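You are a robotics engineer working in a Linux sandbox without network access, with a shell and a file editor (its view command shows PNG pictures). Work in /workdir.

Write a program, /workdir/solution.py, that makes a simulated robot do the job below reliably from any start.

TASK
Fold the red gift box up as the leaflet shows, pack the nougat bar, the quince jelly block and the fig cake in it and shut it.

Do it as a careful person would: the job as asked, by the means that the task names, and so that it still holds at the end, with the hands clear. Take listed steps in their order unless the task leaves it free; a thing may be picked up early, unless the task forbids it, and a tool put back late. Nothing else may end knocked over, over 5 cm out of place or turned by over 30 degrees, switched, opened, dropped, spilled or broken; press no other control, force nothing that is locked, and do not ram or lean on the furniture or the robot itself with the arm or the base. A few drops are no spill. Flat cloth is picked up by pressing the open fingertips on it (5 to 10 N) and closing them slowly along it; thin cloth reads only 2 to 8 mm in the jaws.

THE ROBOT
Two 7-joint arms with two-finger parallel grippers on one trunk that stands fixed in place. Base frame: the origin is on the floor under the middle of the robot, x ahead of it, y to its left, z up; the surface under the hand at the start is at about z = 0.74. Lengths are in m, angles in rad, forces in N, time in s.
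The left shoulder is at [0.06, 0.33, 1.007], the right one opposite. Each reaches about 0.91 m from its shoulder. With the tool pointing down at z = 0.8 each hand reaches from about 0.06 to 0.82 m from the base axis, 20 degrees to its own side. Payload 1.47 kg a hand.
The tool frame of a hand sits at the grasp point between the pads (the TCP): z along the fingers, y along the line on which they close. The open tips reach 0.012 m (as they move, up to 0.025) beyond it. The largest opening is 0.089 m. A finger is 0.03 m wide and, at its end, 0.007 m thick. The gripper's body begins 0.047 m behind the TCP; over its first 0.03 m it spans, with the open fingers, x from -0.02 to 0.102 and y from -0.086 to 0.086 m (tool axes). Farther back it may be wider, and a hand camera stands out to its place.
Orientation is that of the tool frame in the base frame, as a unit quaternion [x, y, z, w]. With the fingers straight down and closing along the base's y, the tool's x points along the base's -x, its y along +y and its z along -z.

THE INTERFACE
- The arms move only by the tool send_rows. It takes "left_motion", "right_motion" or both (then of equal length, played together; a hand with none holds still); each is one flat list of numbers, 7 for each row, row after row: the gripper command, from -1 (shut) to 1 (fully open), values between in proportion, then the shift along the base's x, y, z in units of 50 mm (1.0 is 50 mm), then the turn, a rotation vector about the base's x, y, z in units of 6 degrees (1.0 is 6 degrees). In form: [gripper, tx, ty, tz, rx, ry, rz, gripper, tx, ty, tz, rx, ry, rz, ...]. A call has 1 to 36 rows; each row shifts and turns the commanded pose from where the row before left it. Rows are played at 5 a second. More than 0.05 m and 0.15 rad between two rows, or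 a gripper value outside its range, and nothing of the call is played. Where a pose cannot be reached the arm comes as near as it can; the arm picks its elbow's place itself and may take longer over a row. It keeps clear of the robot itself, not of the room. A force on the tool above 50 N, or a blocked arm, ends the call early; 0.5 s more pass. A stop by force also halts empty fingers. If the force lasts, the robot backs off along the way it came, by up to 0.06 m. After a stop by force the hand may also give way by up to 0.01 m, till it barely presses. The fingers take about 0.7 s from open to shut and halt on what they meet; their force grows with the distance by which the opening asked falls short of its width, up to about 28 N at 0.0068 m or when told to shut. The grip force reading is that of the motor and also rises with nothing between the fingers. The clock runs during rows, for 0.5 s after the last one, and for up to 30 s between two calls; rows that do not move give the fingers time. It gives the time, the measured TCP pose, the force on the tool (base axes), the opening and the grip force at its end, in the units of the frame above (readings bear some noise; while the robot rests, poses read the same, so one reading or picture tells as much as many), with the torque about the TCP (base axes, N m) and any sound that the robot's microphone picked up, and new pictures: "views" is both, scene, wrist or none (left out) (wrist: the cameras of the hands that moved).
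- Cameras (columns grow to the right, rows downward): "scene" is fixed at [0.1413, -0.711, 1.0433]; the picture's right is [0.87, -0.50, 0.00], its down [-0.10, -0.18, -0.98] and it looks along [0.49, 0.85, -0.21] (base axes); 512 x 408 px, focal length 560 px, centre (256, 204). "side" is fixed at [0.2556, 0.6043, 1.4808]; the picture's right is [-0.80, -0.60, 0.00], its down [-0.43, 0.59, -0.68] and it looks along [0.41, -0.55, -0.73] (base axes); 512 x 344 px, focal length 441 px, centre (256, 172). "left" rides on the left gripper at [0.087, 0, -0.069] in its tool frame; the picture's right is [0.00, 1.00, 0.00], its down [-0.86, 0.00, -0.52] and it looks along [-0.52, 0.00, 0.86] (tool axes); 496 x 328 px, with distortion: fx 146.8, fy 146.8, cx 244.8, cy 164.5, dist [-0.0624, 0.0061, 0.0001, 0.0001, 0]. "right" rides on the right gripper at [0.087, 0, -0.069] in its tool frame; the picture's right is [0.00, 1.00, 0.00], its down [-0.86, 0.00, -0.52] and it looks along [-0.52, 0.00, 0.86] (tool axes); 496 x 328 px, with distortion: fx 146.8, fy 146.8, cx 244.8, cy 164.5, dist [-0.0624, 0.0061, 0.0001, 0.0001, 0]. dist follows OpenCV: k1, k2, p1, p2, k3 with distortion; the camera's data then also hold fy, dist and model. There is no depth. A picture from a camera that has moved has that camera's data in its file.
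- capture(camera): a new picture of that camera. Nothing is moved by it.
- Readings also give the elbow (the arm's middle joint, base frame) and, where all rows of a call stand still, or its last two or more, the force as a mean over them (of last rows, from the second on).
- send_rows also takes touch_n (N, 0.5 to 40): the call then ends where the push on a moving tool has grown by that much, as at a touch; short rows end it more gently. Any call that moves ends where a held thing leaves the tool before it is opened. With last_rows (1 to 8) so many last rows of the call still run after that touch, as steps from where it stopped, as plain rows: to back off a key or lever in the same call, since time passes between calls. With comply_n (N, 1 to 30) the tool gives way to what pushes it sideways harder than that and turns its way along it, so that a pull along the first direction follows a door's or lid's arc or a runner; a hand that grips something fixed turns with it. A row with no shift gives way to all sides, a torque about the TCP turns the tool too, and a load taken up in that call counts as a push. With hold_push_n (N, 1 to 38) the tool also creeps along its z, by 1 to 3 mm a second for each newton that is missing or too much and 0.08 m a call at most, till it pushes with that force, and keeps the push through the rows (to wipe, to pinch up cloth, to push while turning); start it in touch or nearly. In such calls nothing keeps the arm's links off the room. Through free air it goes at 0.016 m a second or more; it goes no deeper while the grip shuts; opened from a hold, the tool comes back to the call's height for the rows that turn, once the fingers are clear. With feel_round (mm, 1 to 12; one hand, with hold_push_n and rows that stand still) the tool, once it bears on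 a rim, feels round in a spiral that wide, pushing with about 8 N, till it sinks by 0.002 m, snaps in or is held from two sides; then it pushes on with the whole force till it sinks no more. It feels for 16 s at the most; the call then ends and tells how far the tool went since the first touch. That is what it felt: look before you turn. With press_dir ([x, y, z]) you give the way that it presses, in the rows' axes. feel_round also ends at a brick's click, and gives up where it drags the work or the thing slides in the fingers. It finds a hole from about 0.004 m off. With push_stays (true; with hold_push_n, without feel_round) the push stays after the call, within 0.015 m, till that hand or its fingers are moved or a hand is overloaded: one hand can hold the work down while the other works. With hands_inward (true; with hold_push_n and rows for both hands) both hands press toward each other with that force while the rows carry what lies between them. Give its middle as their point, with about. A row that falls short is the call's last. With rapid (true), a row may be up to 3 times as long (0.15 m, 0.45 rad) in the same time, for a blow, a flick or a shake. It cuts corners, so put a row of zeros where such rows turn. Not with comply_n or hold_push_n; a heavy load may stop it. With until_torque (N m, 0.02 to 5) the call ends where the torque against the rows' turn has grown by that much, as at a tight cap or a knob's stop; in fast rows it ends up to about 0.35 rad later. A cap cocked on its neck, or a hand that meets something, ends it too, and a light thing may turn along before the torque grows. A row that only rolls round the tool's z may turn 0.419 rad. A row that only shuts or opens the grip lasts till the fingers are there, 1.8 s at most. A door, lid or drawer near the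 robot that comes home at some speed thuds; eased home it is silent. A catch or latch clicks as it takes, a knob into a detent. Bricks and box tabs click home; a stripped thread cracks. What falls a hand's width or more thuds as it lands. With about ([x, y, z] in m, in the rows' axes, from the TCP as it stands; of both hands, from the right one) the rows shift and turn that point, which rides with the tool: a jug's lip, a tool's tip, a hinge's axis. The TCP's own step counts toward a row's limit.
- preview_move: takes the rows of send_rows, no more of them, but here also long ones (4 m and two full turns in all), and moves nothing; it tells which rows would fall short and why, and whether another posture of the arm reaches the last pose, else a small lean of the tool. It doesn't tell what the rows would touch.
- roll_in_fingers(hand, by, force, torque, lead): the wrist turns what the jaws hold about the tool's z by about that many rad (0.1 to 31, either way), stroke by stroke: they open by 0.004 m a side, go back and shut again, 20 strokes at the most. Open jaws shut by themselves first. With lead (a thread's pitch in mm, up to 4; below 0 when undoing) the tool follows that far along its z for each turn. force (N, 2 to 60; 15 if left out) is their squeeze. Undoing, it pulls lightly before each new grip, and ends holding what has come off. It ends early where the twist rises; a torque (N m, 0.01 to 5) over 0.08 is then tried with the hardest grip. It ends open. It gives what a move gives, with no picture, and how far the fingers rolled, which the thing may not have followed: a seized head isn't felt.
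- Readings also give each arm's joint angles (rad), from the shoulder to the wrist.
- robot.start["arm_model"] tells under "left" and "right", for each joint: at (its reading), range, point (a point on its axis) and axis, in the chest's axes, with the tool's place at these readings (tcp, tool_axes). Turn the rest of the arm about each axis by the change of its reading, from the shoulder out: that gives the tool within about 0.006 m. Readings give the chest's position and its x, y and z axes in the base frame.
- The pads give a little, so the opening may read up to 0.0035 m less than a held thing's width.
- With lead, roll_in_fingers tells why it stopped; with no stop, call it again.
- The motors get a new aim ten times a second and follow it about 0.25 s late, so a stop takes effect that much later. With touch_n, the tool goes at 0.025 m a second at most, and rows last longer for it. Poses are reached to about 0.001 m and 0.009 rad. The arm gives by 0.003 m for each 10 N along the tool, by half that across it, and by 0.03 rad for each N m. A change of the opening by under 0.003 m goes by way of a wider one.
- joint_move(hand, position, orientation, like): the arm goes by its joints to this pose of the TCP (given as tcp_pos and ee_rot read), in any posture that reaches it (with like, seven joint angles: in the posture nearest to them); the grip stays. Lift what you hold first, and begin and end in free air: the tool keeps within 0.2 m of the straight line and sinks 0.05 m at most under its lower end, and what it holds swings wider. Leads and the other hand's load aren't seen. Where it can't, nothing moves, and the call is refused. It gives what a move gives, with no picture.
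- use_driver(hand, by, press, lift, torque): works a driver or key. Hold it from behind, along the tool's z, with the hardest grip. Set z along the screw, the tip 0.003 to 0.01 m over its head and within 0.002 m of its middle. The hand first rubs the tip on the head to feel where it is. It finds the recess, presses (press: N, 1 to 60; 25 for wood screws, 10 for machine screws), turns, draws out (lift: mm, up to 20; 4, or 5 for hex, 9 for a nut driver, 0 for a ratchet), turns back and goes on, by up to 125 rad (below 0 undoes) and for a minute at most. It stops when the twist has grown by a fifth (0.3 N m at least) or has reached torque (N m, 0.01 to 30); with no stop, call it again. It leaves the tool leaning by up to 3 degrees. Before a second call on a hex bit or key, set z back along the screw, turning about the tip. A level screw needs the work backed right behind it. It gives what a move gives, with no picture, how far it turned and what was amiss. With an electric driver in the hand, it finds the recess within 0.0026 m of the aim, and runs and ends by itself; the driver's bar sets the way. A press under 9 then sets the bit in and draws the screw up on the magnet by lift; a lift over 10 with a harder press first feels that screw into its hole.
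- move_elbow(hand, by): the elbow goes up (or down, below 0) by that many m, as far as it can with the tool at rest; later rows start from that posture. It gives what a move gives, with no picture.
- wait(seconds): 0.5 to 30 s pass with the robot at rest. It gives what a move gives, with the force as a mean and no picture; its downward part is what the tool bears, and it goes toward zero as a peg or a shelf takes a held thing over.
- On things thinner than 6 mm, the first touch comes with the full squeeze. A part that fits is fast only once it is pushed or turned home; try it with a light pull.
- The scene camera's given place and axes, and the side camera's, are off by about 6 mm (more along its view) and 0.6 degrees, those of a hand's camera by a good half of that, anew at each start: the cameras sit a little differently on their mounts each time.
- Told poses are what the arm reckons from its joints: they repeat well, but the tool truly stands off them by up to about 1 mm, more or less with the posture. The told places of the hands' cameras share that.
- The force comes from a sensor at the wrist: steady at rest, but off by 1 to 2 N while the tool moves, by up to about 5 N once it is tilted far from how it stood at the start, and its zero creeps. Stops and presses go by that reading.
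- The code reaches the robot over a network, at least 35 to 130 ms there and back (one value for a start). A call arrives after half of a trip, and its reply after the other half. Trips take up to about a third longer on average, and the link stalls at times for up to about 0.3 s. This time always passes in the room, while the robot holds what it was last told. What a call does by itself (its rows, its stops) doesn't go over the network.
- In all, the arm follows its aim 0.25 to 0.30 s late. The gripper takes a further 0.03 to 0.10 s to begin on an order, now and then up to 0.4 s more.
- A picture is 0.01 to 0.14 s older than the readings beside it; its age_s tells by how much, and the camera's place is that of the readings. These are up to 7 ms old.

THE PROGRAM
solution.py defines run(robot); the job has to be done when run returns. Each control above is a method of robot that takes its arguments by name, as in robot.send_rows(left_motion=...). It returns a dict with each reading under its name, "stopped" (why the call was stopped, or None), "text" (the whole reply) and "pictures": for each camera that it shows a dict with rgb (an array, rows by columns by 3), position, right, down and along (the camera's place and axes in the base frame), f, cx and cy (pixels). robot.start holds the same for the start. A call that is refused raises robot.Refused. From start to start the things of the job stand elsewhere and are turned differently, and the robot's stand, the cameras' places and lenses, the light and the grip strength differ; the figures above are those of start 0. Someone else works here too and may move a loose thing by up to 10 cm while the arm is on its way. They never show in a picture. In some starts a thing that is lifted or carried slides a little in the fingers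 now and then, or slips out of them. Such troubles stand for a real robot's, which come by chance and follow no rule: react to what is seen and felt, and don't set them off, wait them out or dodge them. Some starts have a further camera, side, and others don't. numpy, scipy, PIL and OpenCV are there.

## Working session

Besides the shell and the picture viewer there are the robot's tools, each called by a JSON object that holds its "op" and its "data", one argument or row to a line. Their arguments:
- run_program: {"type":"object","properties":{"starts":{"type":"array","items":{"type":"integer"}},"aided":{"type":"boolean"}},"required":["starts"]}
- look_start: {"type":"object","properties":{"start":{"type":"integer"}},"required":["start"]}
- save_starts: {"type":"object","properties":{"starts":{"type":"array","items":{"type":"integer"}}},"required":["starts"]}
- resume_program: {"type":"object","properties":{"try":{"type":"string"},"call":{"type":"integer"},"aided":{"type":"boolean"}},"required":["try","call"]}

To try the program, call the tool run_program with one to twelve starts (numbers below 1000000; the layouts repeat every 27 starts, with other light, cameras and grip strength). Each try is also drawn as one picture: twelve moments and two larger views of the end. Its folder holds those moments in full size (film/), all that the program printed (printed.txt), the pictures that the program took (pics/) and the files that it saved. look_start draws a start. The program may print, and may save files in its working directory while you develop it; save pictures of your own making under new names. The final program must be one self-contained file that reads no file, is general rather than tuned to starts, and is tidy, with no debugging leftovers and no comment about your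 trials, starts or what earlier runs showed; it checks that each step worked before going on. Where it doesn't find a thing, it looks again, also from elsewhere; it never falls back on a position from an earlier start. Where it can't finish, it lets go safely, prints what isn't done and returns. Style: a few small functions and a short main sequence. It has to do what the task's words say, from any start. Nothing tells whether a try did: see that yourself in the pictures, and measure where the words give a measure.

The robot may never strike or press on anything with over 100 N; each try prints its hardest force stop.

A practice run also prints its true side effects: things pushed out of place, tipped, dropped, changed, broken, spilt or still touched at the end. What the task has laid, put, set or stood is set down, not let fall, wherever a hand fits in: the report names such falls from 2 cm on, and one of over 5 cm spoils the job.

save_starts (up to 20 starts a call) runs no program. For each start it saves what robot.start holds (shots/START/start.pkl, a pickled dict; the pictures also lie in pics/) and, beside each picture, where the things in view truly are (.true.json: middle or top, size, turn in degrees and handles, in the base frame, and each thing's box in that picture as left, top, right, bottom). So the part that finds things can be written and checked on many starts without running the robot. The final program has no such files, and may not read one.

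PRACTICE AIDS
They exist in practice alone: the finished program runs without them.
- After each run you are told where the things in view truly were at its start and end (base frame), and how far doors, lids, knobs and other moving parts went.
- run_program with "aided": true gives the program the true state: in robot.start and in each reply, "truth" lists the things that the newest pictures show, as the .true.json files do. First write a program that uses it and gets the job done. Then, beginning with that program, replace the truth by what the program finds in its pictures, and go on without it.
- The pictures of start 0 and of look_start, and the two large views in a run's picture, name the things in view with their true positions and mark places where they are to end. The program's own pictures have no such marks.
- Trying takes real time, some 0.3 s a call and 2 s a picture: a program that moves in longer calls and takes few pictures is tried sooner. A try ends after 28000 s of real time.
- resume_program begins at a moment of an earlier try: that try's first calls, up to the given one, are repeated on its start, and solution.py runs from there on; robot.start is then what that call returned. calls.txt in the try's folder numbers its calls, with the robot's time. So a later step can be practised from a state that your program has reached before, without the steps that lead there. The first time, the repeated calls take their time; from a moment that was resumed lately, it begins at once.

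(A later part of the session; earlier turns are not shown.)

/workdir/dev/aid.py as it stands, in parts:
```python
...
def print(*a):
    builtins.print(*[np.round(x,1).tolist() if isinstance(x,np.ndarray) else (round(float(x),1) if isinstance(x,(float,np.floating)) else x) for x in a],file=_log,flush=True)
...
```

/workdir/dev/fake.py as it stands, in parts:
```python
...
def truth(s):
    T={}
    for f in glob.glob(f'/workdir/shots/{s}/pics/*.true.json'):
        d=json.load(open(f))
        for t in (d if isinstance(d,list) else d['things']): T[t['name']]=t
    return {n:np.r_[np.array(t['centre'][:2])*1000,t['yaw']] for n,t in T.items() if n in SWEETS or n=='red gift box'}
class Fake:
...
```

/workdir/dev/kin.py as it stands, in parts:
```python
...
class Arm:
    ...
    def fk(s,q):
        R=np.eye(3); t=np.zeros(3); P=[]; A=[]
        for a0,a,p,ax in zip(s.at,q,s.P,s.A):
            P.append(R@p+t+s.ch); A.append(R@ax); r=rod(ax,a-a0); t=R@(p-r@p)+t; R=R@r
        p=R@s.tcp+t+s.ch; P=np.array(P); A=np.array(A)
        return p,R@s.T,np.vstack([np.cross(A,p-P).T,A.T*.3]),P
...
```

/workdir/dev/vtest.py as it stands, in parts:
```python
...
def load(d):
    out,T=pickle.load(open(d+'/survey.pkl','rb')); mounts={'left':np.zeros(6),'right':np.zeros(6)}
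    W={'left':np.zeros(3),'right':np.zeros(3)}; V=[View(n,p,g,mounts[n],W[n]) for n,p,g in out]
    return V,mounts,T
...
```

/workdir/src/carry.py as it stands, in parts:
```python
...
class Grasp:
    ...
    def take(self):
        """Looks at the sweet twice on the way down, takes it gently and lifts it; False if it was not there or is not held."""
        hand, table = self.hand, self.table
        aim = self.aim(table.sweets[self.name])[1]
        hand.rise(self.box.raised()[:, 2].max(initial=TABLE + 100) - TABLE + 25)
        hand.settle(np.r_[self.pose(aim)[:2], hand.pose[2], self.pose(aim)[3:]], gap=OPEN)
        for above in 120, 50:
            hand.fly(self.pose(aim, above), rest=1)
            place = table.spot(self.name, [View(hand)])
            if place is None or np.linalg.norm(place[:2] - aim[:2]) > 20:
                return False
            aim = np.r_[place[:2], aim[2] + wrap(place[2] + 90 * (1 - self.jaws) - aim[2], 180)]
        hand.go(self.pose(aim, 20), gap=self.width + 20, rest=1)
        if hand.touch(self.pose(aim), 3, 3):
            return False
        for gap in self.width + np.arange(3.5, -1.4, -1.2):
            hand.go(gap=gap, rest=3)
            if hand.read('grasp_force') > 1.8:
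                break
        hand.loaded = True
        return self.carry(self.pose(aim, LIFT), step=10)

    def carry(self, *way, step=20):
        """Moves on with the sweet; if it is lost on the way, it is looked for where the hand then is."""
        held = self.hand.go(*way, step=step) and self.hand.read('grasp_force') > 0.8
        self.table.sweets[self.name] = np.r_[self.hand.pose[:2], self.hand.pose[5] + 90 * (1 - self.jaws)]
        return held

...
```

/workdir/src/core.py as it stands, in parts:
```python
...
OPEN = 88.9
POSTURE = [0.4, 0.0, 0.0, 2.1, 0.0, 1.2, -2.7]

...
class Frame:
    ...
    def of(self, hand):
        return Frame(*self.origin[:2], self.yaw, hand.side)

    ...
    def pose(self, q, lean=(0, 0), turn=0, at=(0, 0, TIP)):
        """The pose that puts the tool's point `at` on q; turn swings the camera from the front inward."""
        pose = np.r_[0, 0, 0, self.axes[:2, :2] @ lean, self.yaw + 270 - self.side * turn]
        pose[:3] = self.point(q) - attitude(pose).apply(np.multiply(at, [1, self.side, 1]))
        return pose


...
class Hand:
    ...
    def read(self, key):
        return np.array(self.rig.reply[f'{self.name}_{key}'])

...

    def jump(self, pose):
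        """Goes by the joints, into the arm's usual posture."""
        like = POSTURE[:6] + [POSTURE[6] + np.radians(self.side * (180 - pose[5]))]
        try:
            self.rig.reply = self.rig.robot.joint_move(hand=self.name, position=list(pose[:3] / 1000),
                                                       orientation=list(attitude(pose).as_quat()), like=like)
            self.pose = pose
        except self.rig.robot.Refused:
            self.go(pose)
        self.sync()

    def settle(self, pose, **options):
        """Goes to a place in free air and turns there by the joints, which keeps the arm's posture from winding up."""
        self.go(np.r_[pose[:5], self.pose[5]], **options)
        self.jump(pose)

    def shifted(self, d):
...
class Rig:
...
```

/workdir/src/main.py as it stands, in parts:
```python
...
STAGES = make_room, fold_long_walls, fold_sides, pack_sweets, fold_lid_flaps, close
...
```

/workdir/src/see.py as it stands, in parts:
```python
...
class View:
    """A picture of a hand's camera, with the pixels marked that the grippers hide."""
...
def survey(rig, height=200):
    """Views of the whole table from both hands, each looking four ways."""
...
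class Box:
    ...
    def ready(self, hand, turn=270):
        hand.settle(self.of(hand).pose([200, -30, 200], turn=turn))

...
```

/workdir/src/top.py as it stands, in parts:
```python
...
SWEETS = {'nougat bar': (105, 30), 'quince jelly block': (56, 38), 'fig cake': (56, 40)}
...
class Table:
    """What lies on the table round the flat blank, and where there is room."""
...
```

```bash
cd /workdir; time V=1 python3 dev/fake.py 0; nproc; free -g
```

```text
0 [572  85 -66] 896 357 {'fold_back': 704, 'shut': 709} 402 nr1 qr5 fl13
   l JUMP 0.4 -0.1 -0.1 2.1 -0.0 1.2 -2.8 e14
   l  0.7 0.3 -0.4 1.8 0.1 1.1 1.9 
   l slid/slide 0.6 0.2 -0.5 1.9 0.1 1.0 1.6 
   l JUMP 0.2 0.2 -0.1 1.9 0.0 1.0 1.7 e2
   l slid/slide 0.3 0.1 -0.1 2.1 0.0 1.0 1.8 
   l fold_long_walls/base_held 0.2 -0.3 -0.1 2.3 -0.0 1.1 1.7 
   l JUMP 0.3 -0.3 -0.2 2.3 -0.1 1.1 1.7 
   l base_held/pin 0.4 0.1 -0.1 2.0 0.0 1.1 1.8 
   l lifted/pry 0.4 1.0 -0.1 1.1 0.1 1.1 1.9 
   l lift/lifted 0.3 0.3 -0.1 1.7 0.0 1.1 1.8 
   l lifted/pry 0.5 0.1 0.0 2.5 -0.1 0.5 2.2 
   l lift/lifted 0.4 -0.1 -0.1 2.3 -0.0 1.0 1.9 
   l front_stands/fold_front 0.4 0.3 0.0 2.2 -0.0 0.6 2.1 
   l fold_front/overfold 0.4 0.4 0.0 2.2 -0.0 0.5 2.1 
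   l front_stands/fold_front 0.5 -0.1 0.0 2.3 -0.0 1.0 2.1 
   l fold_long_walls/front_stands 0.3 -0.3 -0.2 2.3 -0.1 1.1 1.7 
   l JUMP 0.3 -0.3 -0.2 2.3 -0.1 1.1 1.7 
   l front_stands/pin 0.4 0.1 -0.1 2.0 0.0 1.1 1.8 
   l back_stands/fold_back 0.4 1.0 -0.1 1.1 0.1 1.1 1.9 
   l fold_back/swing 0.6 -0.2 0.1 2.5 0.1 0.9 2.2 
   l back_stands/fold_back 0.5 0.7 -0.1 1.5 0.2 1.4 1.9 
   l fold_back/overfold 0.5 0.7 -0.1 1.6 0.3 1.4 1.9 
   l back_stands/fold_back 0.4 0.7 -0.1 0.9 0.1 1.7 1.9 
   l fold_long_walls/back_stands 0.3 -0.2 -0.2 2.1 0.1 1.2 1.6 
   l fold_sides/clamp_by 0.3 -0.3 -0.2 2.3 -0.1 1.1 1.7 
   l JUMP 0.3 -0.3 -0.2 2.3 -0.1 1.1 1.7 
   l fold_sides/clamp_by 0.3 -0.3 -0.2 2.4 0.1 1.0 1.6 
   l fold_sides/fold_ears 0.3 -0.3 -0.2 2.4 -0.1 1.1 1.7 
   l JUMP 0.3 -0.3 -0.2 2.4 -0.1 1.1 -1.4 
   l fold_ear/approach -1.3 0.6 1.0 2.6 0.9 0.7 -3.1 e15 j7:0.00
   l folded/fold_ear -1.1 0.6 0.9 2.5 0.9 0.7 -2.6  j7:0.01
   l fold_ear/pinch -1.2 0.5 0.8 2.4 0.7 1.0 -2.5 
   l fold_ears/folded -1.2 0.3 0.9 2.3 0.8 1.1 -2.4 
   l fold_ear/approach -0.8 0.8 0.8 2.1 0.7 0.8 -1.9 
   l folded/fold_ear -1.0 0.8 0.9 2.3 0.7 0.7 -2.4 
   l fold_ear/pinch -1.1 0.7 0.8 2.2 0.6 1.0 -2.4 
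   l fold_ears/folded -1.3 0.4 1.0 2.3 0.8 1.1 -2.4 
   l fold_sides/clamp_by -1.2 -0.8 1.1 2.3 0.7 1.3 -2.1 
   l JUMP 0.3 -0.3 -0.2 2.4 -0.1 1.1 1.7 e65
   l clamp_by/clamped 0.3 -0.4 -0.2 2.5 0.1 1.1 1.7 
   l clamped/clamp 0.7 0.1 -0.3 2.6 1.2 0.6 0.9 
   l fold_sides/unclamp 0.7 -0.3 -0.3 2.6 0.7 0.7 1.4 
   l fold_sides/clamp_by 0.4 -0.3 -0.2 2.4 -0.1 1.1 1.8 
   l JUMP 0.3 -0.3 -0.2 2.4 -0.1 1.1 1.7 
   l fold_sides/clamp_by 0.3 -0.3 -0.2 2.4 0.1 1.0 1.6 
   l fold_sides/fold_side 0.3 -0.3 -0.2 2.4 -0.1 1.1 1.7 
   l JUMP 0.3 -0.3 -0.2 2.4 -0.1 1.1 1.7 
   l lifted/pry 0.3 0.0 -0.3 2.6 0.0 0.5 1.6 
   l lift/lifted 0.3 -0.3 -0.2 2.4 0.1 1.0 1.6 
   l fold_side/raise_wall 0.5 -0.2 -0.3 2.4 -0.1 1.0 1.8 
   l fold_sides/fold_side 0.4 -0.3 -0.3 2.4 -0.1 1.1 1.8 
   l JUMP 0.3 -0.3 -0.2 2.4 -0.1 1.1 -3.0  j7:0.09
   l fold_side/roll_wall -1.6 -0.4 2.0 2.7 -0.6 -0.2 -2.0  j7:0.11
   l roll_wall/astride -1.6 -0.4 2.0 2.7 -0.6 -0.3 -2.0 
   l fold_side/roll_wall -0.4 -0.2 0.8 2.7 -0.5 0.1 -2.3 
   l fold_sides 0.1 -0.3 -0.0 2.4 -0.0 1.1 -3.0  j7:0.04
   l JUMP 0.3 -0.3 -0.2 2.4 -0.1 1.1 1.7 
   l fold_sides 0.3 -0.3 -0.2 2.4 0.1 1.0 1.6 
   l pack/take 0.2 0.8 -0.3 1.0 0.2 1.1 1.5 
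   l JUMP -0.2 0.8 0.4 1.0 -0.3 1.1 -3.0 e17 j7:0.01
   l pack/take -0.2 1.0 0.3 1.2 -0.4 0.7 -3.0  j7:0.02
   l take/carry -0.2 0.9 0.4 1.2 -0.4 0.8 -3.0  j7:0.07
   l lay_in/carry -2.1 -0.3 2.7 2.4 -0.5 0.5 -2.1  j7:0.00
   l pack/lay_in -2.1 -0.3 2.7 2.4 -0.5 0.4 -2.1 
   l lay_in/let_go -2.1 -0.3 2.7 2.4 -0.5 0.4 -2.1 
   l pack/lay_in -2.0 0.1 2.7 2.4 -0.5 0.8 -2.1 
   l pack/stand_by -2.2 0.4 2.3 2.4 -0.3 1.1 -2.8 
   l steady_by/steadied -2.2 0.5 2.4 2.4 -0.3 1.1 -2.7 
   l JUMP 0.3 -0.3 -0.2 2.4 -0.1 1.1 -3.0 e130 j7:0.09
   l steadied/steady 1.8 -0.5 -1.7 2.6 -0.0 0.5 -3.1  j7:0.00
   l fold_lid_flaps/steady_by 1.0 -0.5 -0.8 2.4 -0.4 1.2 -2.7  j7:0.01
   l JUMP 0.3 -0.3 -0.2 2.4 -0.1 1.1 -1.4 e12
   l steady_by/steadied 0.3 0.1 -0.7 2.3 0.9 1.4 -2.4 
   l fold_wing/approach 0.3 0.5 -0.6 2.1 1.3 1.5 -2.6 
   l wing_folded/fold_wing 0.4 0.3 -0.6 2.4 1.3 1.3 -2.6 
   l fold_wing/pinch 0.3 0.4 -0.7 2.2 1.1 1.5 -2.6 
   l fold_lid_flaps/wing_folded 0.4 0.1 -0.8 2.3 0.9 1.4 -2.4 
   l close 0.4 -0.3 -0.2 2.4 -0.1 1.1 -1.4 
   l JUMP 0.3 -0.3 -0.2 2.4 -0.1 1.1 1.7 
   l close/shut 0.8 -0.1 -0.2 2.3 -0.0 0.9 2.2 
   l close 0.6 -0.3 -0.5 2.4 0.1 1.0 1.7 
   r JUMP 0.4 -0.1 -0.1 2.1 -0.0 1.2 -2.8 e87
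   r  0.7 0.3 -0.4 1.8 0.1 1.1 1.9 
   r shift/take 0.8 -0.1 -0.4 2.2 -0.0 1.0 2.1 
   r JUMP 0.4 -0.1 0.0 2.2 0.0 1.0 1.6 
   r shift/take 0.4 0.3 0.0 2.3 -0.0 0.5 1.6 
   r take/carry 0.4 0.2 0.0 2.3 -0.0 0.6 1.6 
   r shift/carry 0.2 0.5 0.1 1.9 -0.1 0.7 0.3 
   r shift/let_go 0.2 0.5 0.1 1.9 -0.1 0.7 0.3 
   r shift/shift 0.1 0.4 0.1 1.9 -0.1 0.8 0.3 
   r slid/slide 0.3 0.4 0.2 1.7 -0.1 1.1 0.5 
   r JUMP 0.4 0.4 0.0 1.7 -0.0 1.1 2.0 
   r slid/slide 0.6 -0.0 0.1 2.2 0.0 0.9 2.2 
   r fold_long_walls/base_held 0.5 -0.1 -0.0 2.2 -0.0 1.1 2.1 
   r JUMP 0.5 -0.1 0.1 2.2 0.0 1.1 -2.6 
   r base_held/pin 0.5 -0.1 0.1 2.2 0.0 1.1 -2.6 
   r pin/hold -0.1 0.8 0.8 2.1 0.3 0.2 -3.0  j7:0.01
   r front_stands/pin -0.3 0.5 0.9 2.1 0.4 0.4 -2.9  j7:0.03
   r pin/hold -0.8 1.0 1.1 2.4 -0.1 0.1 -3.1  j7:0.00
   r fold_long_walls -1.1 0.8 1.5 2.4 -0.0 0.4 -2.9  j7:0.02
   r fold_sides/clamp_by -1.5 0.2 2.0 2.2 -0.2 1.1 -2.5 
   r JUMP 0.5 -0.1 0.1 2.2 0.0 1.1 2.1 e57
   r clamp_by/clamped 0.5 -0.2 0.0 2.3 0.2 1.0 2.0 
   r clamped/clamp 0.6 0.3 0.2 2.3 1.3 0.3 1.2 
   r fold_sides/unclamp 0.6 0.0 0.1 2.3 0.9 0.5 1.6 
   r fold_sides/clamp_by 0.5 -0.1 0.1 2.2 0.0 1.1 2.1 
   r JUMP 0.5 -0.1 0.1 2.2 0.0 1.1 2.1 
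   r fold_sides/clamp_by 0.5 -0.1 0.0 2.2 0.2 1.0 2.0 
   r fold_sides/fold_ears 0.5 -0.1 0.1 2.2 0.0 1.1 2.1 
   r JUMP 0.5 -0.1 0.1 2.2 0.0 1.1 -1.0 
   r fold_ear/approach -0.9 1.1 1.3 2.6 1.1 0.0 -3.1 e15 j7:0.00
   r folded/fold_ear -0.8 0.9 1.2 2.4 1.2 0.2 -2.6  j7:0.01
   r fold_ear/pinch -1.1 0.7 1.2 2.5 1.0 0.5 -2.5 
   r fold_ears/folded -1.1 0.5 1.3 2.4 1.0 0.7 -2.3 
   r fold_ear/approach -0.6 0.9 0.9 2.1 0.9 0.5 -1.9 
   r folded/fold_ear -0.7 0.9 1.0 2.2 1.0 0.4 -2.4  j2:0.01
   r fold_ear/pinch -0.9 0.7 1.0 2.3 0.9 0.6 -2.4 
   r fold_ears/folded -1.1 0.4 1.3 2.4 1.1 0.7 -2.3 
   r fold_sides/fold_side -1.0 -0.8 1.3 2.2 0.7 1.3 -1.6 
   r JUMP 0.5 -0.1 0.1 2.2 0.0 1.1 2.1 e85
   r lifted/pry 0.4 0.1 0.0 2.4 -0.0 0.6 2.0 
   r lift/lifted 0.5 -0.1 0.0 2.2 0.2 1.0 2.0 
   r fold_side/raise_wall 0.6 -0.0 -0.0 2.2 -0.0 1.0 2.1 
   r fold_sides/fold_side 0.6 -0.1 -0.1 2.2 -0.0 1.1 2.1 
   r JUMP 0.5 -0.1 0.1 2.2 0.0 1.1 -2.6 
   r fold_side/roll_wall 0.4 0.4 0.3 2.2 -1.3 0.5 -1.2 
   r roll_wall/astride 0.4 0.4 0.3 2.2 -1.3 0.5 -1.2 
   r fold_side/roll_wall 0.3 0.2 0.4 2.3 -1.0 0.5 -1.6 
   r fold_sides/clamp_by 0.2 -0.2 0.3 2.2 0.1 1.1 -2.7 
   r JUMP 0.5 -0.1 0.1 2.2 0.0 1.1 2.1 
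   r clamp_by/clamped 0.5 -0.2 0.0 2.3 0.2 1.0 2.0 
   r clamped/clamp 0.6 0.3 0.2 2.3 1.3 0.3 1.1 
   r fold_sides/unclamp 0.7 0.0 0.1 2.3 0.9 0.5 1.6 
   r fold_sides 0.5 -0.1 0.0 2.2 0.0 1.1 2.1 
   r JUMP 0.5 -0.1 0.1 2.2 0.0 1.1 2.1 
   r pack/take 0.3 -0.0 -0.1 2.1 -0.0 1.1 1.8 
   r JUMP 0.3 -0.0 -0.1 2.1 -0.0 1.1 -1.3 
   r pack/take 0.3 0.3 -0.1 2.3 0.0 0.6 -1.3 
   r take/carry 0.3 0.2 -0.1 2.3 0.0 0.7 -1.3 
   r lay_in/carry 0.8 0.5 0.1 1.8 -0.0 0.9 2.4 
   r pack/lay_in 0.8 0.5 0.1 1.8 -0.0 0.8 2.4 
   r lay_in/let_go 0.8 0.5 0.1 1.8 -0.0 0.8 2.4 
   r pack/lay_in 0.8 0.3 0.1 1.9 -0.0 0.9 2.5 
   r pack/stand_by 0.6 -0.2 -0.1 2.4 -0.0 1.0 2.1 
   r pack/take 0.5 0.1 -0.2 2.0 -0.1 0.8 1.9 
   r JUMP 0.3 0.1 -0.1 2.0 -0.1 0.8 -2.8 
   r pack/take 0.4 0.4 -0.1 2.2 -0.2 0.2 -2.7 
   r take/carry 0.3 0.3 -0.1 2.2 -0.2 0.3 -2.7 
   r lay_in/carry 0.8 0.6 0.1 1.9 -0.6 0.8 -1.9 
   r pack/lay_in 0.8 0.6 0.1 1.9 -0.6 0.8 -1.9 
   r lay_in/let_go 0.8 0.6 0.1 1.9 -0.6 0.8 -1.9 
   r pack/lay_in 0.8 0.3 0.1 1.9 -0.5 1.0 -1.9 
   r pack/stand_by 0.5 -0.1 -0.0 2.3 -0.0 1.0 -2.7 
   r fold_lid_flaps/steady_by 0.5 -0.1 -0.0 2.2 -0.0 1.1 -2.6 
   r JUMP 0.5 -0.1 0.1 2.2 0.0 1.1 -1.0 
   r steady_by/steadied 0.5 -0.0 -0.4 2.4 1.2 1.1 -2.3 
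   r fold_lid_flaps/tuck_folded 0.5 -0.1 0.0 2.2 0.0 1.1 -1.0 
   r JUMP 0.5 -0.1 0.1 2.2 0.0 1.1 1.7 
   r tuck_folded/fold_tuck 0.3 0.5 -0.3 2.3 1.6 1.7 -1.0 
   r fold_lid_flaps/tuck_folded 0.6 -0.1 -0.0 2.2 -0.0 1.1 0.7 
   r JUMP 0.5 -0.1 0.1 2.2 0.0 1.1 -1.0 
   r fold_lid_flaps/tuck_folded 0.5 -0.0 -0.4 2.4 1.2 1.1 -2.3 
   r fold_wing/approach 0.5 0.4 -0.3 2.1 1.5 1.1 -2.4 
   r wing_folded/fold_wing 0.6 0.3 -0.2 2.3 1.6 1.0 -2.5 
   r fold_wing/pinch 0.4 0.2 -0.4 2.3 1.4 1.2 -2.5 
   r fold_lid_flaps/wing_folded 0.5 -0.1 -0.4 2.4 1.2 1.1 -2.3 
   r steady_by/steadied 0.5 -0.1 0.0 2.2 0.0 1.1 -1.0 
   r JUMP 0.5 -0.1 0.1 2.2 0.0 1.1 -2.6 
   r steadied/steady 2.7 -0.4 -2.1 2.4 0.3 0.3 -2.9  j7:0.00
   r close 2.2 -0.1 -1.6 2.3 0.6 0.6 -3.0  j7:0.03
2
               total        used        free      shared  buff/cache   available
Mem:               3           0           3           0           0           3
Swap:              0           0           0
real	0m3.979s
user	0m4.098s
sys	0m0.088s
```

```bash
cd /workdir; cat > dev/scan.py <<'EOF'
# for each stretch between two joint moves: margins for several elbow places at its start
import sys,os,io,contextlib
sys.argv=['x']; exec(open('/workdir/dev/fake.py').read().split("for n in map(int,sys.argv[1:]):")[0])
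import itertools
def record(n):
    global OUT
    OUT=[]; T=truth(n); f=Fake(n); rig=Rig(f); b=T['red gift box']; seg={'left':[],'right':[]}
    for h in ('left','right'):
        a=f.arm[h]
        def track(p,R,a=a,h=h,t=a.track):
            st=[x.name for x in traceback.extract_stack() if x.filename.split('/')[-1] in('steps.py','carry.py') and x.name[0]!='<']
            if seg[h]: seg[h][-1]['way'].append((p.copy(),R.copy())); seg[h][-1]['who']+=st[:1]
            return t(p,R)
        def nearest(p,R,like,a=a,h=h,t=a.nearest):
            seg[h].append({'way':[],'who':[],'like':like.copy()}); t(p,R,like)
        a.track,a.nearest=track,nearest
    f.capture=lambda camera:{'pictures':{camera:{'dist':[0,0],'fy':f.start['pictures'][camera]['f'],**{k:v for k,v in f.start['pictures'][camera].items() if v is not None}}}}
    V=[View(h) for h in rig.hands]; box=Box.__new__(Box); box.state=np.r_[b,np.zeros(16)]; box.doubt=np.zeros(16); box.unchecked=[]
    top.front_edge=lambda *a:402 if n in (0,2,3,11,15,17,18,26) else 353; table=Table(V,b); table.sweets={k:T[k].copy() for k in SWEETS}
    keep=see.View; see.View=lambda h:0; see.survey(rig); see.View=keep
    for st in STAGES: st(rig,box,table)
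    return f,seg
def swivel(a,p,R,deg):
    for _ in range(abs(deg)//2):
        P=a.fk(a.q); ax=P[3][5]-P[3][1]; ax/=np.linalg.norm(ax); e=P[3][3]-P[3][1]; t=np.cross(ax,e); rad=np.linalg.norm(t); t/=rad
        for _ in range(1):
            J=P[2]; n=np.linalg.svd(J)[2][-1]; d=(a.fk(a.q+n*1e-4)[3][3]-P[3][3])@t/1e-4
            a.q=a.q+n*np.clip(np.radians(2)*rad*np.sign(deg)/d,-.4,.4); a.track(p,R)
if __name__=='__main__':
  f,seg=record(int(os.environ.get('N',0)))
  for h in ('left','right'):
    for s in seg[h]:
        who=list(dict.fromkeys(s['who']))
        if not who: continue
        print(h[0],','.join(who)[:40],f"j7like {s['like'][6]:.1f}")
        for name,like in LIKES.items() if 0 else [(k,np.array(v)) for k,v in {'up':[.4,0,0,2.1,0,1.2,0],'in':[1.5,.35,-1.2,2.2,.4,1.1,0],'out':[-.9,.45,1.4,2.2,-.45,1.25,0],'OUT':[-1.0,1.0,1.5,2.2,-.95,1.4,0]}.items()]:
            o=[]
            for w in (0,):
                a=Arm(f.start,h); l=like.copy(); l[6]=s['like'][6]; a.nearest(*s['way'][0],l); Q=[a.q.copy()]; E=[0]
                for p,R in s['way'][1:]: E.append(a.track(p,R)); Q.append(a.q.copy())
                Q=np.array(Q); m=np.minimum(Q-a.range[:,0],a.range[:,1]-Q).min(0)
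                print(f"     {name:4}",' '.join(f'{v:.1f}' for v in Q[0]),'|',' '.join(f'{v:.1f}' for v in Q[len(Q)//2]),f"| j{m.argmin()+1}:{m.min():.2f} j6min {np.abs(Q[:,5]).min():.2f} dq {np.abs(np.diff(Q,axis=0)).max():.2f} e{max(E):.0f}")
EOF
python3 - <<'EOF'
import pickle
s=pickle.load(open('/workdir/shots/0/start.pkl','rb')); print(s['arm_model']['left']['range'])
EOF
cd dev; time N=0 python3 scan.py | grep -A4 -E "^[lr] .*(hold|fold_ear|roll|steady|wing|tuck|lay_in|clamp)" | grep -v '^--'
```

```text
[[-3.05433, 3.05433], [-2.02458, 2.05949], [-3.05433, 3.05433], [-0.05236, 3.15905], [-3.05433, 3.05433], [-1.65806, 3.10669], [-3.05433, 3.05433]]
l fold_ear j7like -1.1
     up   0.3 -0.3 -0.2 2.4 -0.1 1.1 -1.4 | -0.9 0.7 0.7 2.1 0.7 0.9 -1.9 | j7:0.00 j6min 0.26 dq 1.03 e15
     in   2.1 0.7 -2.2 2.3 0.6 1.3 -1.9 | 2.2 -0.7 -2.4 2.1 0.7 0.9 -1.9 | j7:0.00 j6min 0.25 dq 0.27 e0
     out  -1.7 0.8 2.1 2.3 -0.7 1.4 -0.8 | -1.4 1.6 1.3 2.1 -0.6 0.9 -1.0 | j2:0.30 j6min 0.01 dq 0.17 e0
     OUT  -1.5 1.0 2.1 2.3 -0.9 1.5 -0.7 | -1.5 1.9 1.4 2.0 -0.9 1.1 -0.8 | j2:0.02 j6min 0.40 dq 0.15 e0
l clamp,unclamp j7like 2.0
     up   0.3 -0.3 -0.2 2.4 -0.1 1.1 1.7 | 0.7 0.1 -0.3 2.6 1.2 0.6 0.9 | j4:0.52 j6min 0.55 dq 0.19 e0
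     in   2.1 0.7 -2.2 2.3 0.6 1.3 1.2 | 2.2 -0.2 -1.8 2.6 1.0 0.4 1.0 | j4:0.53 j6min 0.39 dq 0.40 e0
     out  -1.7 0.8 2.1 2.3 -0.7 1.4 2.3 | -1.3 0.9 1.3 2.6 -0.9 0.3 2.4 | j4:0.50 j6min 0.33 dq 0.15 e0
     OUT  -1.5 1.0 2.1 2.3 -0.9 1.5 2.5 | -1.3 1.3 1.4 2.6 -1.3 0.7 2.7 | j7:0.38 j6min 0.69 dq 0.12 e0
l roll_wall j7like -2.7
     up   0.3 -0.3 -0.2 2.4 -0.1 1.1 -3.0 | -1.3 -0.3 1.7 2.7 -0.6 -0.1 -2.0 | j7:0.04 j6min 0.00 dq 0.44 e0
     in   3.1 0.3 -2.9 2.4 0.1 1.1 -3.0 | 1.9 0.3 -1.4 2.7 -0.1 -0.1 -2.5 | j1:0.00 j6min 0.01 dq 0.29 e9
     out  -1.7 0.8 2.1 2.3 -0.7 1.4 -2.4 | -1.1 0.5 1.5 2.6 -1.7 0.6 -1.4 | j4:0.45 j6min 0.55 dq 0.22 e0
     OUT  -1.5 1.0 2.1 2.3 -0.9 1.5 -2.3 | -1.1 1.0 1.6 2.6 -1.8 1.1 -1.5 | j4:0.45 j6min 0.99 dq 0.20 e0
l steady j7like -2.7
     up   0.3 -0.3 -0.2 2.4 -0.1 1.1 -3.0 | 1.8 -0.5 -1.7 2.6 -0.0 0.5 -3.1 | j7:0.00 j6min 0.46 dq 0.36 e0
     in   3.1 0.3 -2.9 2.4 0.1 1.1 -3.0 | 1.8 -0.5 -1.7 2.6 -0.0 0.5 -3.0 | j1:0.00 j6min 0.46 dq 1.10 e107
     out  -1.7 0.8 2.1 2.3 -0.7 1.4 -2.4 | -1.4 1.0 1.5 2.5 -0.9 0.7 -2.4 | j7:0.55 j6min 0.69 dq 0.11 e0
     OUT  -1.5 1.0 2.1 2.3 -0.9 1.5 -2.3 | -1.4 1.4 1.5 2.5 -1.2 1.0 -2.3 | j2:0.68 j6min 0.96 dq 0.10 e0
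l fold_wing j7like -1.1
     up   0.3 -0.3 -0.2 2.4 -0.1 1.1 -1.4 | 0.4 0.3 -0.6 2.3 1.3 1.3 -2.6 | j7:0.43 j6min 1.04 dq 0.16 e0
     in   2.1 0.7 -2.2 2.3 0.6 1.3 -1.9 | 2.2 -0.4 -2.2 2.4 1.0 0.9 -2.4 | j7:0.60 j6min 0.86 dq 0.14 e0
     out  -1.7 0.8 2.1 2.3 -0.7 1.4 -0.8 | -1.6 1.5 1.4 2.4 -0.7 0.8 -1.2 | j2:0.50 j6min 0.69 dq 0.10 e0
     OUT  -1.5 1.0 2.1 2.3 -0.9 1.5 -0.7 | -1.6 1.8 1.4 2.4 -1.0 1.0 -1.0 | j2:0.25 j6min 0.90 dq 0.10 e0
r hold j7like -2.7
     up   0.5 -0.1 0.1 2.2 0.0 1.1 -2.6 | -0.7 0.6 1.2 2.3 0.4 0.4 -3.0 | j7:0.00 j6min 0.13 dq 0.46 e0
     in   1.5 -0.2 -0.9 2.2 -0.1 1.1 -2.5 | -0.7 0.6 1.2 2.3 0.4 0.4 -3.0 | j7:0.00 j6min 0.13 dq 0.87 e0
     out  -1.2 0.5 1.9 2.1 -0.5 1.2 -2.3 | -0.8 0.9 1.3 2.3 -0.5 0.4 -2.5 | j7:0.37 j6min 0.18 dq 0.15 e0
     OUT  -1.0 0.8 1.8 2.1 -0.7 1.4 -2.0 | -0.9 1.2 1.4 2.2 -0.9 0.6 -2.1 | j2:0.69 j6min 0.38 dq 0.13 e0
r clamp,unclamp j7like 2.0
     up   0.5 -0.1 0.1 2.2 0.0 1.1 2.1 | 0.6 0.3 0.2 2.3 1.2 0.3 1.2 | j4:0.81 j6min 0.32 dq 0.22 e0
     in   1.5 -0.2 -0.9 2.2 -0.1 1.1 2.2 | 1.6 0.5 -0.9 2.2 1.5 0.7 1.1 | j7:0.78 j6min 0.52 dq 0.40 e0
     out  -1.2 0.5 1.9 2.1 -0.5 1.2 2.5 | -0.4 0.7 1.0 2.4 -0.6 0.1 2.5 | j7:0.51 j6min 0.05 dq 0.16 e0
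     OUT  -1.0 0.8 1.8 2.1 -0.7 1.4 2.7 | -0.6 1.0 1.2 2.3 -1.2 0.3 3.0 | j7:0.01 j6min 0.27 dq 0.15 e0
r fold_ear j7like -1.1
     up   0.5 -0.1 0.1 2.2 0.0 1.1 -1.0 | -0.7 0.8 0.9 2.1 0.8 0.6 -1.9 | j7:0.00 j6min 0.00 dq 1.04 e15
     in   1.4 -0.2 -0.8 2.2 -0.2 1.1 -0.9 | 2.2 -1.1 -2.0 2.2 0.2 0.4 -1.4 | j4:0.36 j6min 0.00 dq 0.16 e0
     out  -1.2 0.5 1.9 2.2 -0.5 1.2 -0.6 | -1.1 1.4 1.2 2.2 -0.5 0.5 -0.9 | j4:0.42 j6min 0.00 dq 0.15 e0
     OUT  -1.1 0.8 1.9 2.1 -0.8 1.4 -0.4 | -1.1 1.7 1.3 2.1 -1.0 0.6 -0.6 | j5:0.01 j6min 0.01 dq 0.38 e0
r roll_wall j7like -2.7
     up   0.5 -0.1 0.1 2.2 0.0 1.1 -2.6 | 0.4 0.3 0.4 2.2 -1.2 0.5 -1.4 | j7:0.40 j6min 0.29 dq 0.28 e0
     in   1.4 -0.2 -0.8 2.2 -0.2 1.1 -2.5 | 1.3 0.3 -0.5 2.3 -0.8 0.3 -1.6 | j7:0.53 j6min 0.18 dq 0.25 e0
     out  -1.2 0.5 1.9 2.2 -0.5 1.2 -2.2 | -1.6 -0.4 2.3 2.3 -0.5 0.2 -1.8 | j4:0.63 j6min 0.10 dq 0.20 e0
     OUT  -1.1 0.8 1.9 2.1 -0.8 1.4 -2.0 | -0.3 0.7 1.2 2.2 -1.5 0.9 -1.3 | j4:0.68 j6min 0.73 dq 0.18 e0
r clamp,unclamp j7like 2.0
     up   0.5 -0.1 0.1 2.2 0.0 1.1 2.1 | 0.6 0.3 0.2 2.3 1.3 0.3 1.1 | j4:0.77 j6min 0.32 dq 0.22 e0
     in   1.4 -0.2 -0.8 2.2 -0.2 1.1 2.2 | 1.7 0.5 -0.9 2.3 1.6 0.7 1.1 | j4:0.75 j6min 0.49 dq 0.47 e0
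     out  -1.2 0.5 1.9 2.2 -0.5 1.2 2.5 | -0.4 0.6 1.0 2.4 -0.6 0.1 2.6 | j7:0.46 j6min 0.04 dq 0.16 e0
     OUT  -1.1 0.8 1.9 2.1 -0.8 1.4 2.7 | -0.5 0.9 1.1 2.3 -1.2 0.2 3.0 | j7:0.02 j6min 0.23 dq 0.16 e0
r fold_tuck j7like 1.7
     up   0.5 -0.1 0.1 2.2 0.0 1.1 1.7 | 0.5 0.5 -0.2 2.2 1.8 1.6 -1.6 | j4:0.75 j6min 0.84 dq 0.19 e0
     in   1.4 -0.2 -0.8 2.2 -0.2 1.1 1.9 | 2.1 -1.8 -1.8 2.3 -0.3 0.3 -0.5 | j2:0.16 j6min 0.23 dq 0.15 e0
     out  -1.2 0.5 1.9 2.2 -0.5 1.2 2.2 | -1.1 2.1 1.3 2.3 -0.8 0.4 -0.1 | j2:0.01 j6min 0.27 dq 0.15 e0
     OUT  -1.1 0.8 1.9 2.1 -0.8 1.4 2.4 | -1.1 2.1 1.3 2.3 -0.8 0.4 -0.1 | j2:0.00 j6min 0.27 dq 0.15 e0
r fold_wing j7like -1.1
     up   0.5 -0.1 0.1 2.2 0.0 1.1 -1.0 | 0.6 0.3 -0.2 2.3 1.6 1.0 -2.5 | j7:0.54 j6min 0.86 dq 0.20 e0
     in   1.4 -0.2 -0.8 2.2 -0.2 1.1 -0.9 | 2.2 -1.1 -1.8 2.4 0.2 0.2 -1.7 | j4:0.63 j6min 0.16 dq 0.13 e0
     out  -1.2 0.5 1.9 2.2 -0.5 1.2 -0.6 | -1.0 1.3 1.3 2.4 -0.7 0.2 -1.0 | j4:0.65 j6min 0.22 dq 0.12 e0
     OUT  -1.1 0.8 1.9 2.1 -0.8 1.4 -0.4 | -1.1 1.6 1.3 2.3 -1.1 0.4 -0.7 | j2:0.41 j6min 0.41 dq 0.11 e0
r steady j7like -2.7
     up   0.5 -0.1 0.1 2.2 0.0 1.1 -2.6 | 2.7 -0.4 -2.1 2.4 0.3 0.3 -2.9 | j7:0.00 j6min 0.29 dq 1.45 e0
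     in   1.4 -0.2 -0.8 2.2 -0.2 1.1 -2.5 | 2.6 -0.4 -2.1 2.4 0.3 0.3 -2.9 | j7:0.02 j6min 0.29 dq 0.43 e0
     out  -1.2 0.5 1.9 2.2 -0.5 1.2 -2.2 | -0.7 0.7 1.2 2.4 -0.6 0.3 -2.3 | j7:0.75 j6min 0.35 dq 0.14 e0
     OUT  -1.1 0.8 1.9 2.1 -0.8 1.4 -2.0 | -0.8 1.1 1.4 2.3 -1.1 0.6 -1.9 | j4:0.81 j6min 0.59 dq 0.13 e0
real	0m11.187s
user	0m11.220s
sys	0m0.144s
```

```bash
cd /workdir; ls runs/051_start0; sed -n '100,112p' runs/051_start0/calls.txt | cut -c1-300; SRC=/workdir/dev/bak/src051 V=1 python3 dev/fake.py 0 | grep -E "ear|roll|hold|steady"
```

```text
calls.txt
ck107.pkl
ck14.pkl
ck283.pkl
ck41.pkl
film
film.png
log.txt
pics
printed.txt
solution.py
views.pkl
100 206.7 s send_rows
101 227.3 s wait
102 231.1 s send_rows
103 236.3 s send_rows
104 237.9 s send_rows
105 240.7 s send_rows
106 240.8 s capture
107 243.2 s send_rows
108 251.1 s send_rows
109 252.7 s send_rows
110 252.9 s capture
111 255.6 s send_rows
112 256.4 s send_rows
   l fold_sides/fold_ears 1.8 -1.9 -0.9 2.3 -1.2 1.9 -0.5 
   l fold_ear/approach 1.1 -2.0 -2.0 2.6 -1.3 1.2 -1.6  j2:0.00
   l folded/fold_ear 1.3 -2.0 -1.9 2.4 -1.2 1.0 -1.1  j2:0.00
   l fold_ear/pinch 1.2 -1.9 -1.8 2.4 -1.0 1.2 -1.2  j2:0.05
   l fold_ears/folded 1.4 -1.9 -1.6 2.3 -0.9 1.2 -1.1  j2:0.11
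   l fold_ear/approach 1.7 -1.9 -1.8 2.1 -1.0 1.0 -0.8  j2:0.14
   l folded/fold_ear 1.6 -1.8 -1.9 2.3 -1.0 0.9 -1.2  j2:0.14
   l fold_ear/pinch 1.5 -1.8 -1.7 2.2 -0.9 1.1 -1.3 
   l fold_ears/folded 1.4 -1.7 -1.6 2.3 -0.8 1.1 -1.2 
   l fold_sides/fold_ears 1.1 -0.4 -0.9 2.4 -0.2 1.0 1.9 
   l locked/roll_wall 1.9 -1.1 -1.4 2.6 -1.7 1.2 -1.6 
   l steady_by/steadied -2.3 0.6 2.4 2.5 -0.3 1.1 -2.8 
   l steadied/steady -1.4 0.5 1.5 2.6 -0.0 0.5 -3.1  j7:0.00
   l steady_by/steadied -1.9 0.5 1.6 2.4 0.5 1.1 -2.1 
   r pinned/hold 3.0 -0.8 -2.3 2.1 0.3 0.2 -3.0  j1:0.08 j7:0.06
   r pinned/hold 2.3 -1.0 -2.1 2.4 -0.1 0.1 -3.1  j7:0.00
   r fold_sides/fold_ears 1.4 -0.5 -1.0 2.4 -0.1 0.9 -1.0 
   r fold_ear/approach 2.1 -1.2 -2.0 2.7 -0.2 -0.1 -2.0 
   r folded/fold_ear 2.2 -1.2 -2.0 2.5 0.0 0.0 -1.7 
   r fold_ear/pinch 1.8 -1.1 -1.9 2.6 0.0 0.3 -1.8 
   r fold_ears/folded 1.8 -1.0 -1.7 2.5 0.1 0.4 -1.6 
   r fold_ear/approach 2.3 -1.2 -2.0 2.1 0.2 0.3 -1.4 
   r folded/fold_ear 2.3 -1.2 -2.0 2.3 0.1 0.2 -1.7 
   r fold_ear/pinch 2.0 -1.1 -1.9 2.4 0.0 0.4 -1.8 
   r fold_ears/folded 1.8 -1.0 -1.7 2.5 0.1 0.4 -1.7 
   r fold_sides/fold_ears 1.0 -0.1 -0.5 2.2 0.1 0.9 2.0 
   r locked/roll_wall 1.5 0.2 -0.8 2.3 -0.7 0.4 -1.8 
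   r steady_by/steadied 1.7 -1.7 -1.5 2.5 -1.1 0.9 -0.7 
   r steady_by/steadied 2.1 -1.3 -1.1 2.3 -1.0 1.5 -1.8 
   r steadied/steady 2.2 -1.5 -1.6 2.3 -1.5 1.0 -1.8 
```

```bash
cd /workdir; cat > /tmp/e.py <<'EOF'
import sys; sys.path.insert(0,'/workdir/dev'); from ed import *
sub('/workdir/src/core.py',
("POSTURE = [0.4, 0.0, 0.0, 2.1, 0.0, 1.2, -2.7]","ELBOW_UP = np.array([0.4, 0.0, 0.0, 2.1, 0.0, 1.2, -2.7])\nELBOW_OUT = np.array([1.9, -1.0, -1.5, 2.1, -0.9, 1.4, -2.0])"),
('''    def jump(self, pose):
        """Goes by the joints, into the arm's usual posture."""
        like = POSTURE[:6] + [POSTURE[6] + np.radians(self.side * (180 - pose[5]))]
''','''    def jump(self, pose, out=0):
        """Goes by the joints, into a posture between elbow up (0) and elbow out (1)."""
        like = list(ELBOW_UP + out * (ELBOW_OUT - ELBOW_UP))
        like[6] += np.radians(self.side * (180 - pose[5]))
'''),
("def settle(self, pose, **options):","def settle(self, pose, out, **options):"),
("        self.jump(pose)\n","        self.jump(pose, out)\n"))
sub('/workdir/src/see.py',("hand.settle(self.of(hand).pose([200, -30, 200], turn=turn))","hand.settle(self.of(hand).pose([200, -30, 240], turn=turn), max(1 - turn / 250, 0))"))
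sub('/workdir/src/carry.py',("self.pose(aim)[3:]], gap=OPEN)","self.pose(aim)[3:]], 0.4, gap=OPEN)"))
EOF
python3 /tmp/e.py; time python3 dev/fake.py 0 2 9 4
```

```text
0 [572  85 -66] 893 357 {'fold_back': 704, 'shut': 709} 402 nr1 qr5 fl13
   l JUMP 1.4 -0.8 -1.0 2.3 -0.6 1.4 -0.9 e37
   l JUMP 0.3 -0.4 -0.2 2.3 -0.1 1.2 1.7 e43
   l JUMP 1.7 -1.1 -1.0 2.2 -0.9 1.7 -2.2 e67
   l JUMP 0.3 -0.4 -0.2 2.3 -0.1 1.2 1.7 e86
   l JUMP -0.2 0.8 0.4 1.0 -0.3 1.1 -3.0 e17 j7:0.01
   l pack/take -0.2 1.0 0.3 1.2 -0.4 0.7 -3.0  j7:0.02
   l take/carry -0.2 0.9 0.4 1.2 -0.4 0.8 -3.0  j7:0.06
   l lay_in/carry -2.1 -0.3 2.7 2.4 -0.5 0.5 -2.1  j7:0.00
   l JUMP 1.7 -1.1 -1.0 2.2 -0.9 1.7 -2.2 e164
   l JUMP 0.3 -0.4 -0.2 2.3 -0.1 1.2 1.7 e36
   r JUMP 0.4 -0.1 -0.1 2.1 -0.0 1.2 -2.8 e87
   r JUMP 2.2 -0.8 -1.2 2.0 -0.8 1.5 -2.0 e107
   r JUMP 0.5 -0.1 0.1 2.1 0.0 1.2 2.1 e104
   r JUMP 0.5 -0.2 0.1 2.1 0.0 1.2 2.1 e30
   r JUMP 2.1 -0.8 -1.2 2.1 -0.8 1.5 -2.0 e95
   r JUMP 0.5 -0.2 0.1 2.1 0.0 1.2 2.1 e105
   r pack/take 0.7 0.5 -0.4 2.2 0.3 0.2 -3.1  j7:0.00
   r take/carry 0.8 0.4 -0.5 2.2 0.2 0.3 -3.0  j7:0.01
   r lay_in/carry 1.3 0.6 -0.5 1.9 -0.2 0.7 -2.1  j7:0.05
2 [569 -12 -90] 950 388 {'pry': 701, 'fold_back': 709, 'take': 715, 'shut': 714} 402 nr2 qr65 qr30 fl36 fl27
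   l JUMP 2.1 -0.9 -1.2 2.0 -0.8 1.5 -2.0 e106
   l JUMP 0.4 -0.2 0.0 2.1 0.0 1.2 2.0 e100
   l JUMP 0.4 -0.2 0.1 2.1 0.0 1.2 2.1 e34
   l JUMP 2.1 -0.9 -1.2 2.1 -0.8 1.5 -2.0 e91
   l JUMP 0.4 -0.2 0.1 2.1 0.0 1.2 2.1 e102
   l JUMP 0.3 0.7 -0.2 1.0 0.1 1.2 -3.1  j7:0.00
   l shift/take 0.3 0.9 -0.2 1.4 0.1 0.7 -3.1  j7:0.00
   l take/carry 0.3 0.8 -0.2 1.4 0.1 0.8 -3.1  j7:0.00
   l shift/carry 1.4 0.4 -0.9 2.4 0.9 0.6 1.3  j7:0.12
   r JUMP 0.4 -0.1 -0.1 2.1 -0.0 1.2 -2.8 e79
   r JUMP 1.4 -0.7 -1.0 2.2 -0.6 1.4 -0.9 e37
   r JUMP 0.3 -0.4 -0.1 2.3 -0.1 1.2 1.8 e43
   r JUMP 1.7 -1.1 -1.0 2.2 -0.9 1.7 -2.2 e69
   r JUMP 0.3 -0.4 -0.1 2.3 -0.1 1.2 1.8 e87
   r pack/take 0.9 0.1 -0.6 2.8 0.1 -0.0 -3.0  j7:0.02
   r take/carry 1.1 -0.2 -1.0 2.8 -0.7 0.2 -2.4  j7:0.14
   r JUMP 0.3 -0.4 -0.1 2.3 -0.1 1.2 1.8 e35
   r close/shut 0.6 1.2 -1.6 0.0 1.6 2.3 2.1 e239 j4:0.07
   r close 0.1 1.1 -1.4 0.0 1.6 2.4 1.7 e217 j4:0.07
9 [486  82 -84] 914 373 {'fold_back': 703, 'shut': 708} 353 nr2 qr43 qr25 fl7
   l JUMP 0.4 -0.1 -0.1 2.1 -0.0 1.2 -2.8 e104
   l JUMP 1.4 -0.8 -1.0 2.3 -0.6 1.4 -0.9 e36
   l JUMP 0.3 -0.4 -0.2 2.3 -0.1 1.2 1.8 e43
   l JUMP 1.7 -1.1 -1.0 2.2 -0.9 1.7 -2.2 e67
   l JUMP 0.3 -0.4 -0.2 2.3 -0.1 1.2 1.8 e85
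   l JUMP 1.7 -1.1 -1.0 2.2 -0.9 1.7 -2.2 e47
   l JUMP 0.3 -0.4 -0.2 2.3 -0.1 1.2 1.8 e35
   r JUMP 2.1 -0.8 -1.2 2.0 -0.8 1.5 -2.0 e109
   r JUMP 0.4 -0.1 0.1 2.1 0.0 1.2 2.1 e102
   r JUMP 0.5 -0.2 0.1 2.1 0.0 1.2 2.1 e31
   r JUMP 2.1 -0.9 -1.2 2.1 -0.8 1.5 -2.0 e93
   r JUMP 0.5 -0.2 0.1 2.1 0.0 1.2 2.1 e104
4 [561 -11  18] 943 381 {'fold_back': 707, 'shut': 712} 353 nr7 qr7 fl5
   l JUMP 2.1 -0.9 -1.2 2.0 -0.8 1.5 -2.0 e110
   l JUMP 0.4 -0.2 0.0 2.1 0.0 1.2 2.0 e98
   l JUMP 0.4 -0.2 0.1 2.1 0.0 1.2 2.1 e34
   l JUMP 2.1 -0.9 -1.2 2.1 -0.8 1.5 -2.0 e90
   l JUMP 0.4 -0.2 0.1 2.1 0.0 1.2 2.1 e101
   r JUMP 0.4 -0.1 -0.1 2.1 -0.0 1.2 -2.8 e84
   r JUMP 1.4 -0.7 -1.0 2.3 -0.6 1.4 -0.9 e36
   r JUMP 0.3 -0.4 -0.1 2.3 -0.1 1.2 1.8 e43
   r JUMP 1.7 -1.1 -1.0 2.2 -0.9 1.7 -2.2 e68
   r JUMP 0.3 -0.4 -0.1 2.3 -0.1 1.2 1.8 e86
   r JUMP 1.7 -1.1 -1.0 2.2 -0.9 1.7 -2.2 e31
   r JUMP 0.3 -0.4 -0.1 2.3 -0.1 1.2 1.8 e35
real	0m18.448s
user	0m18.376s
sys	0m0.219s
```

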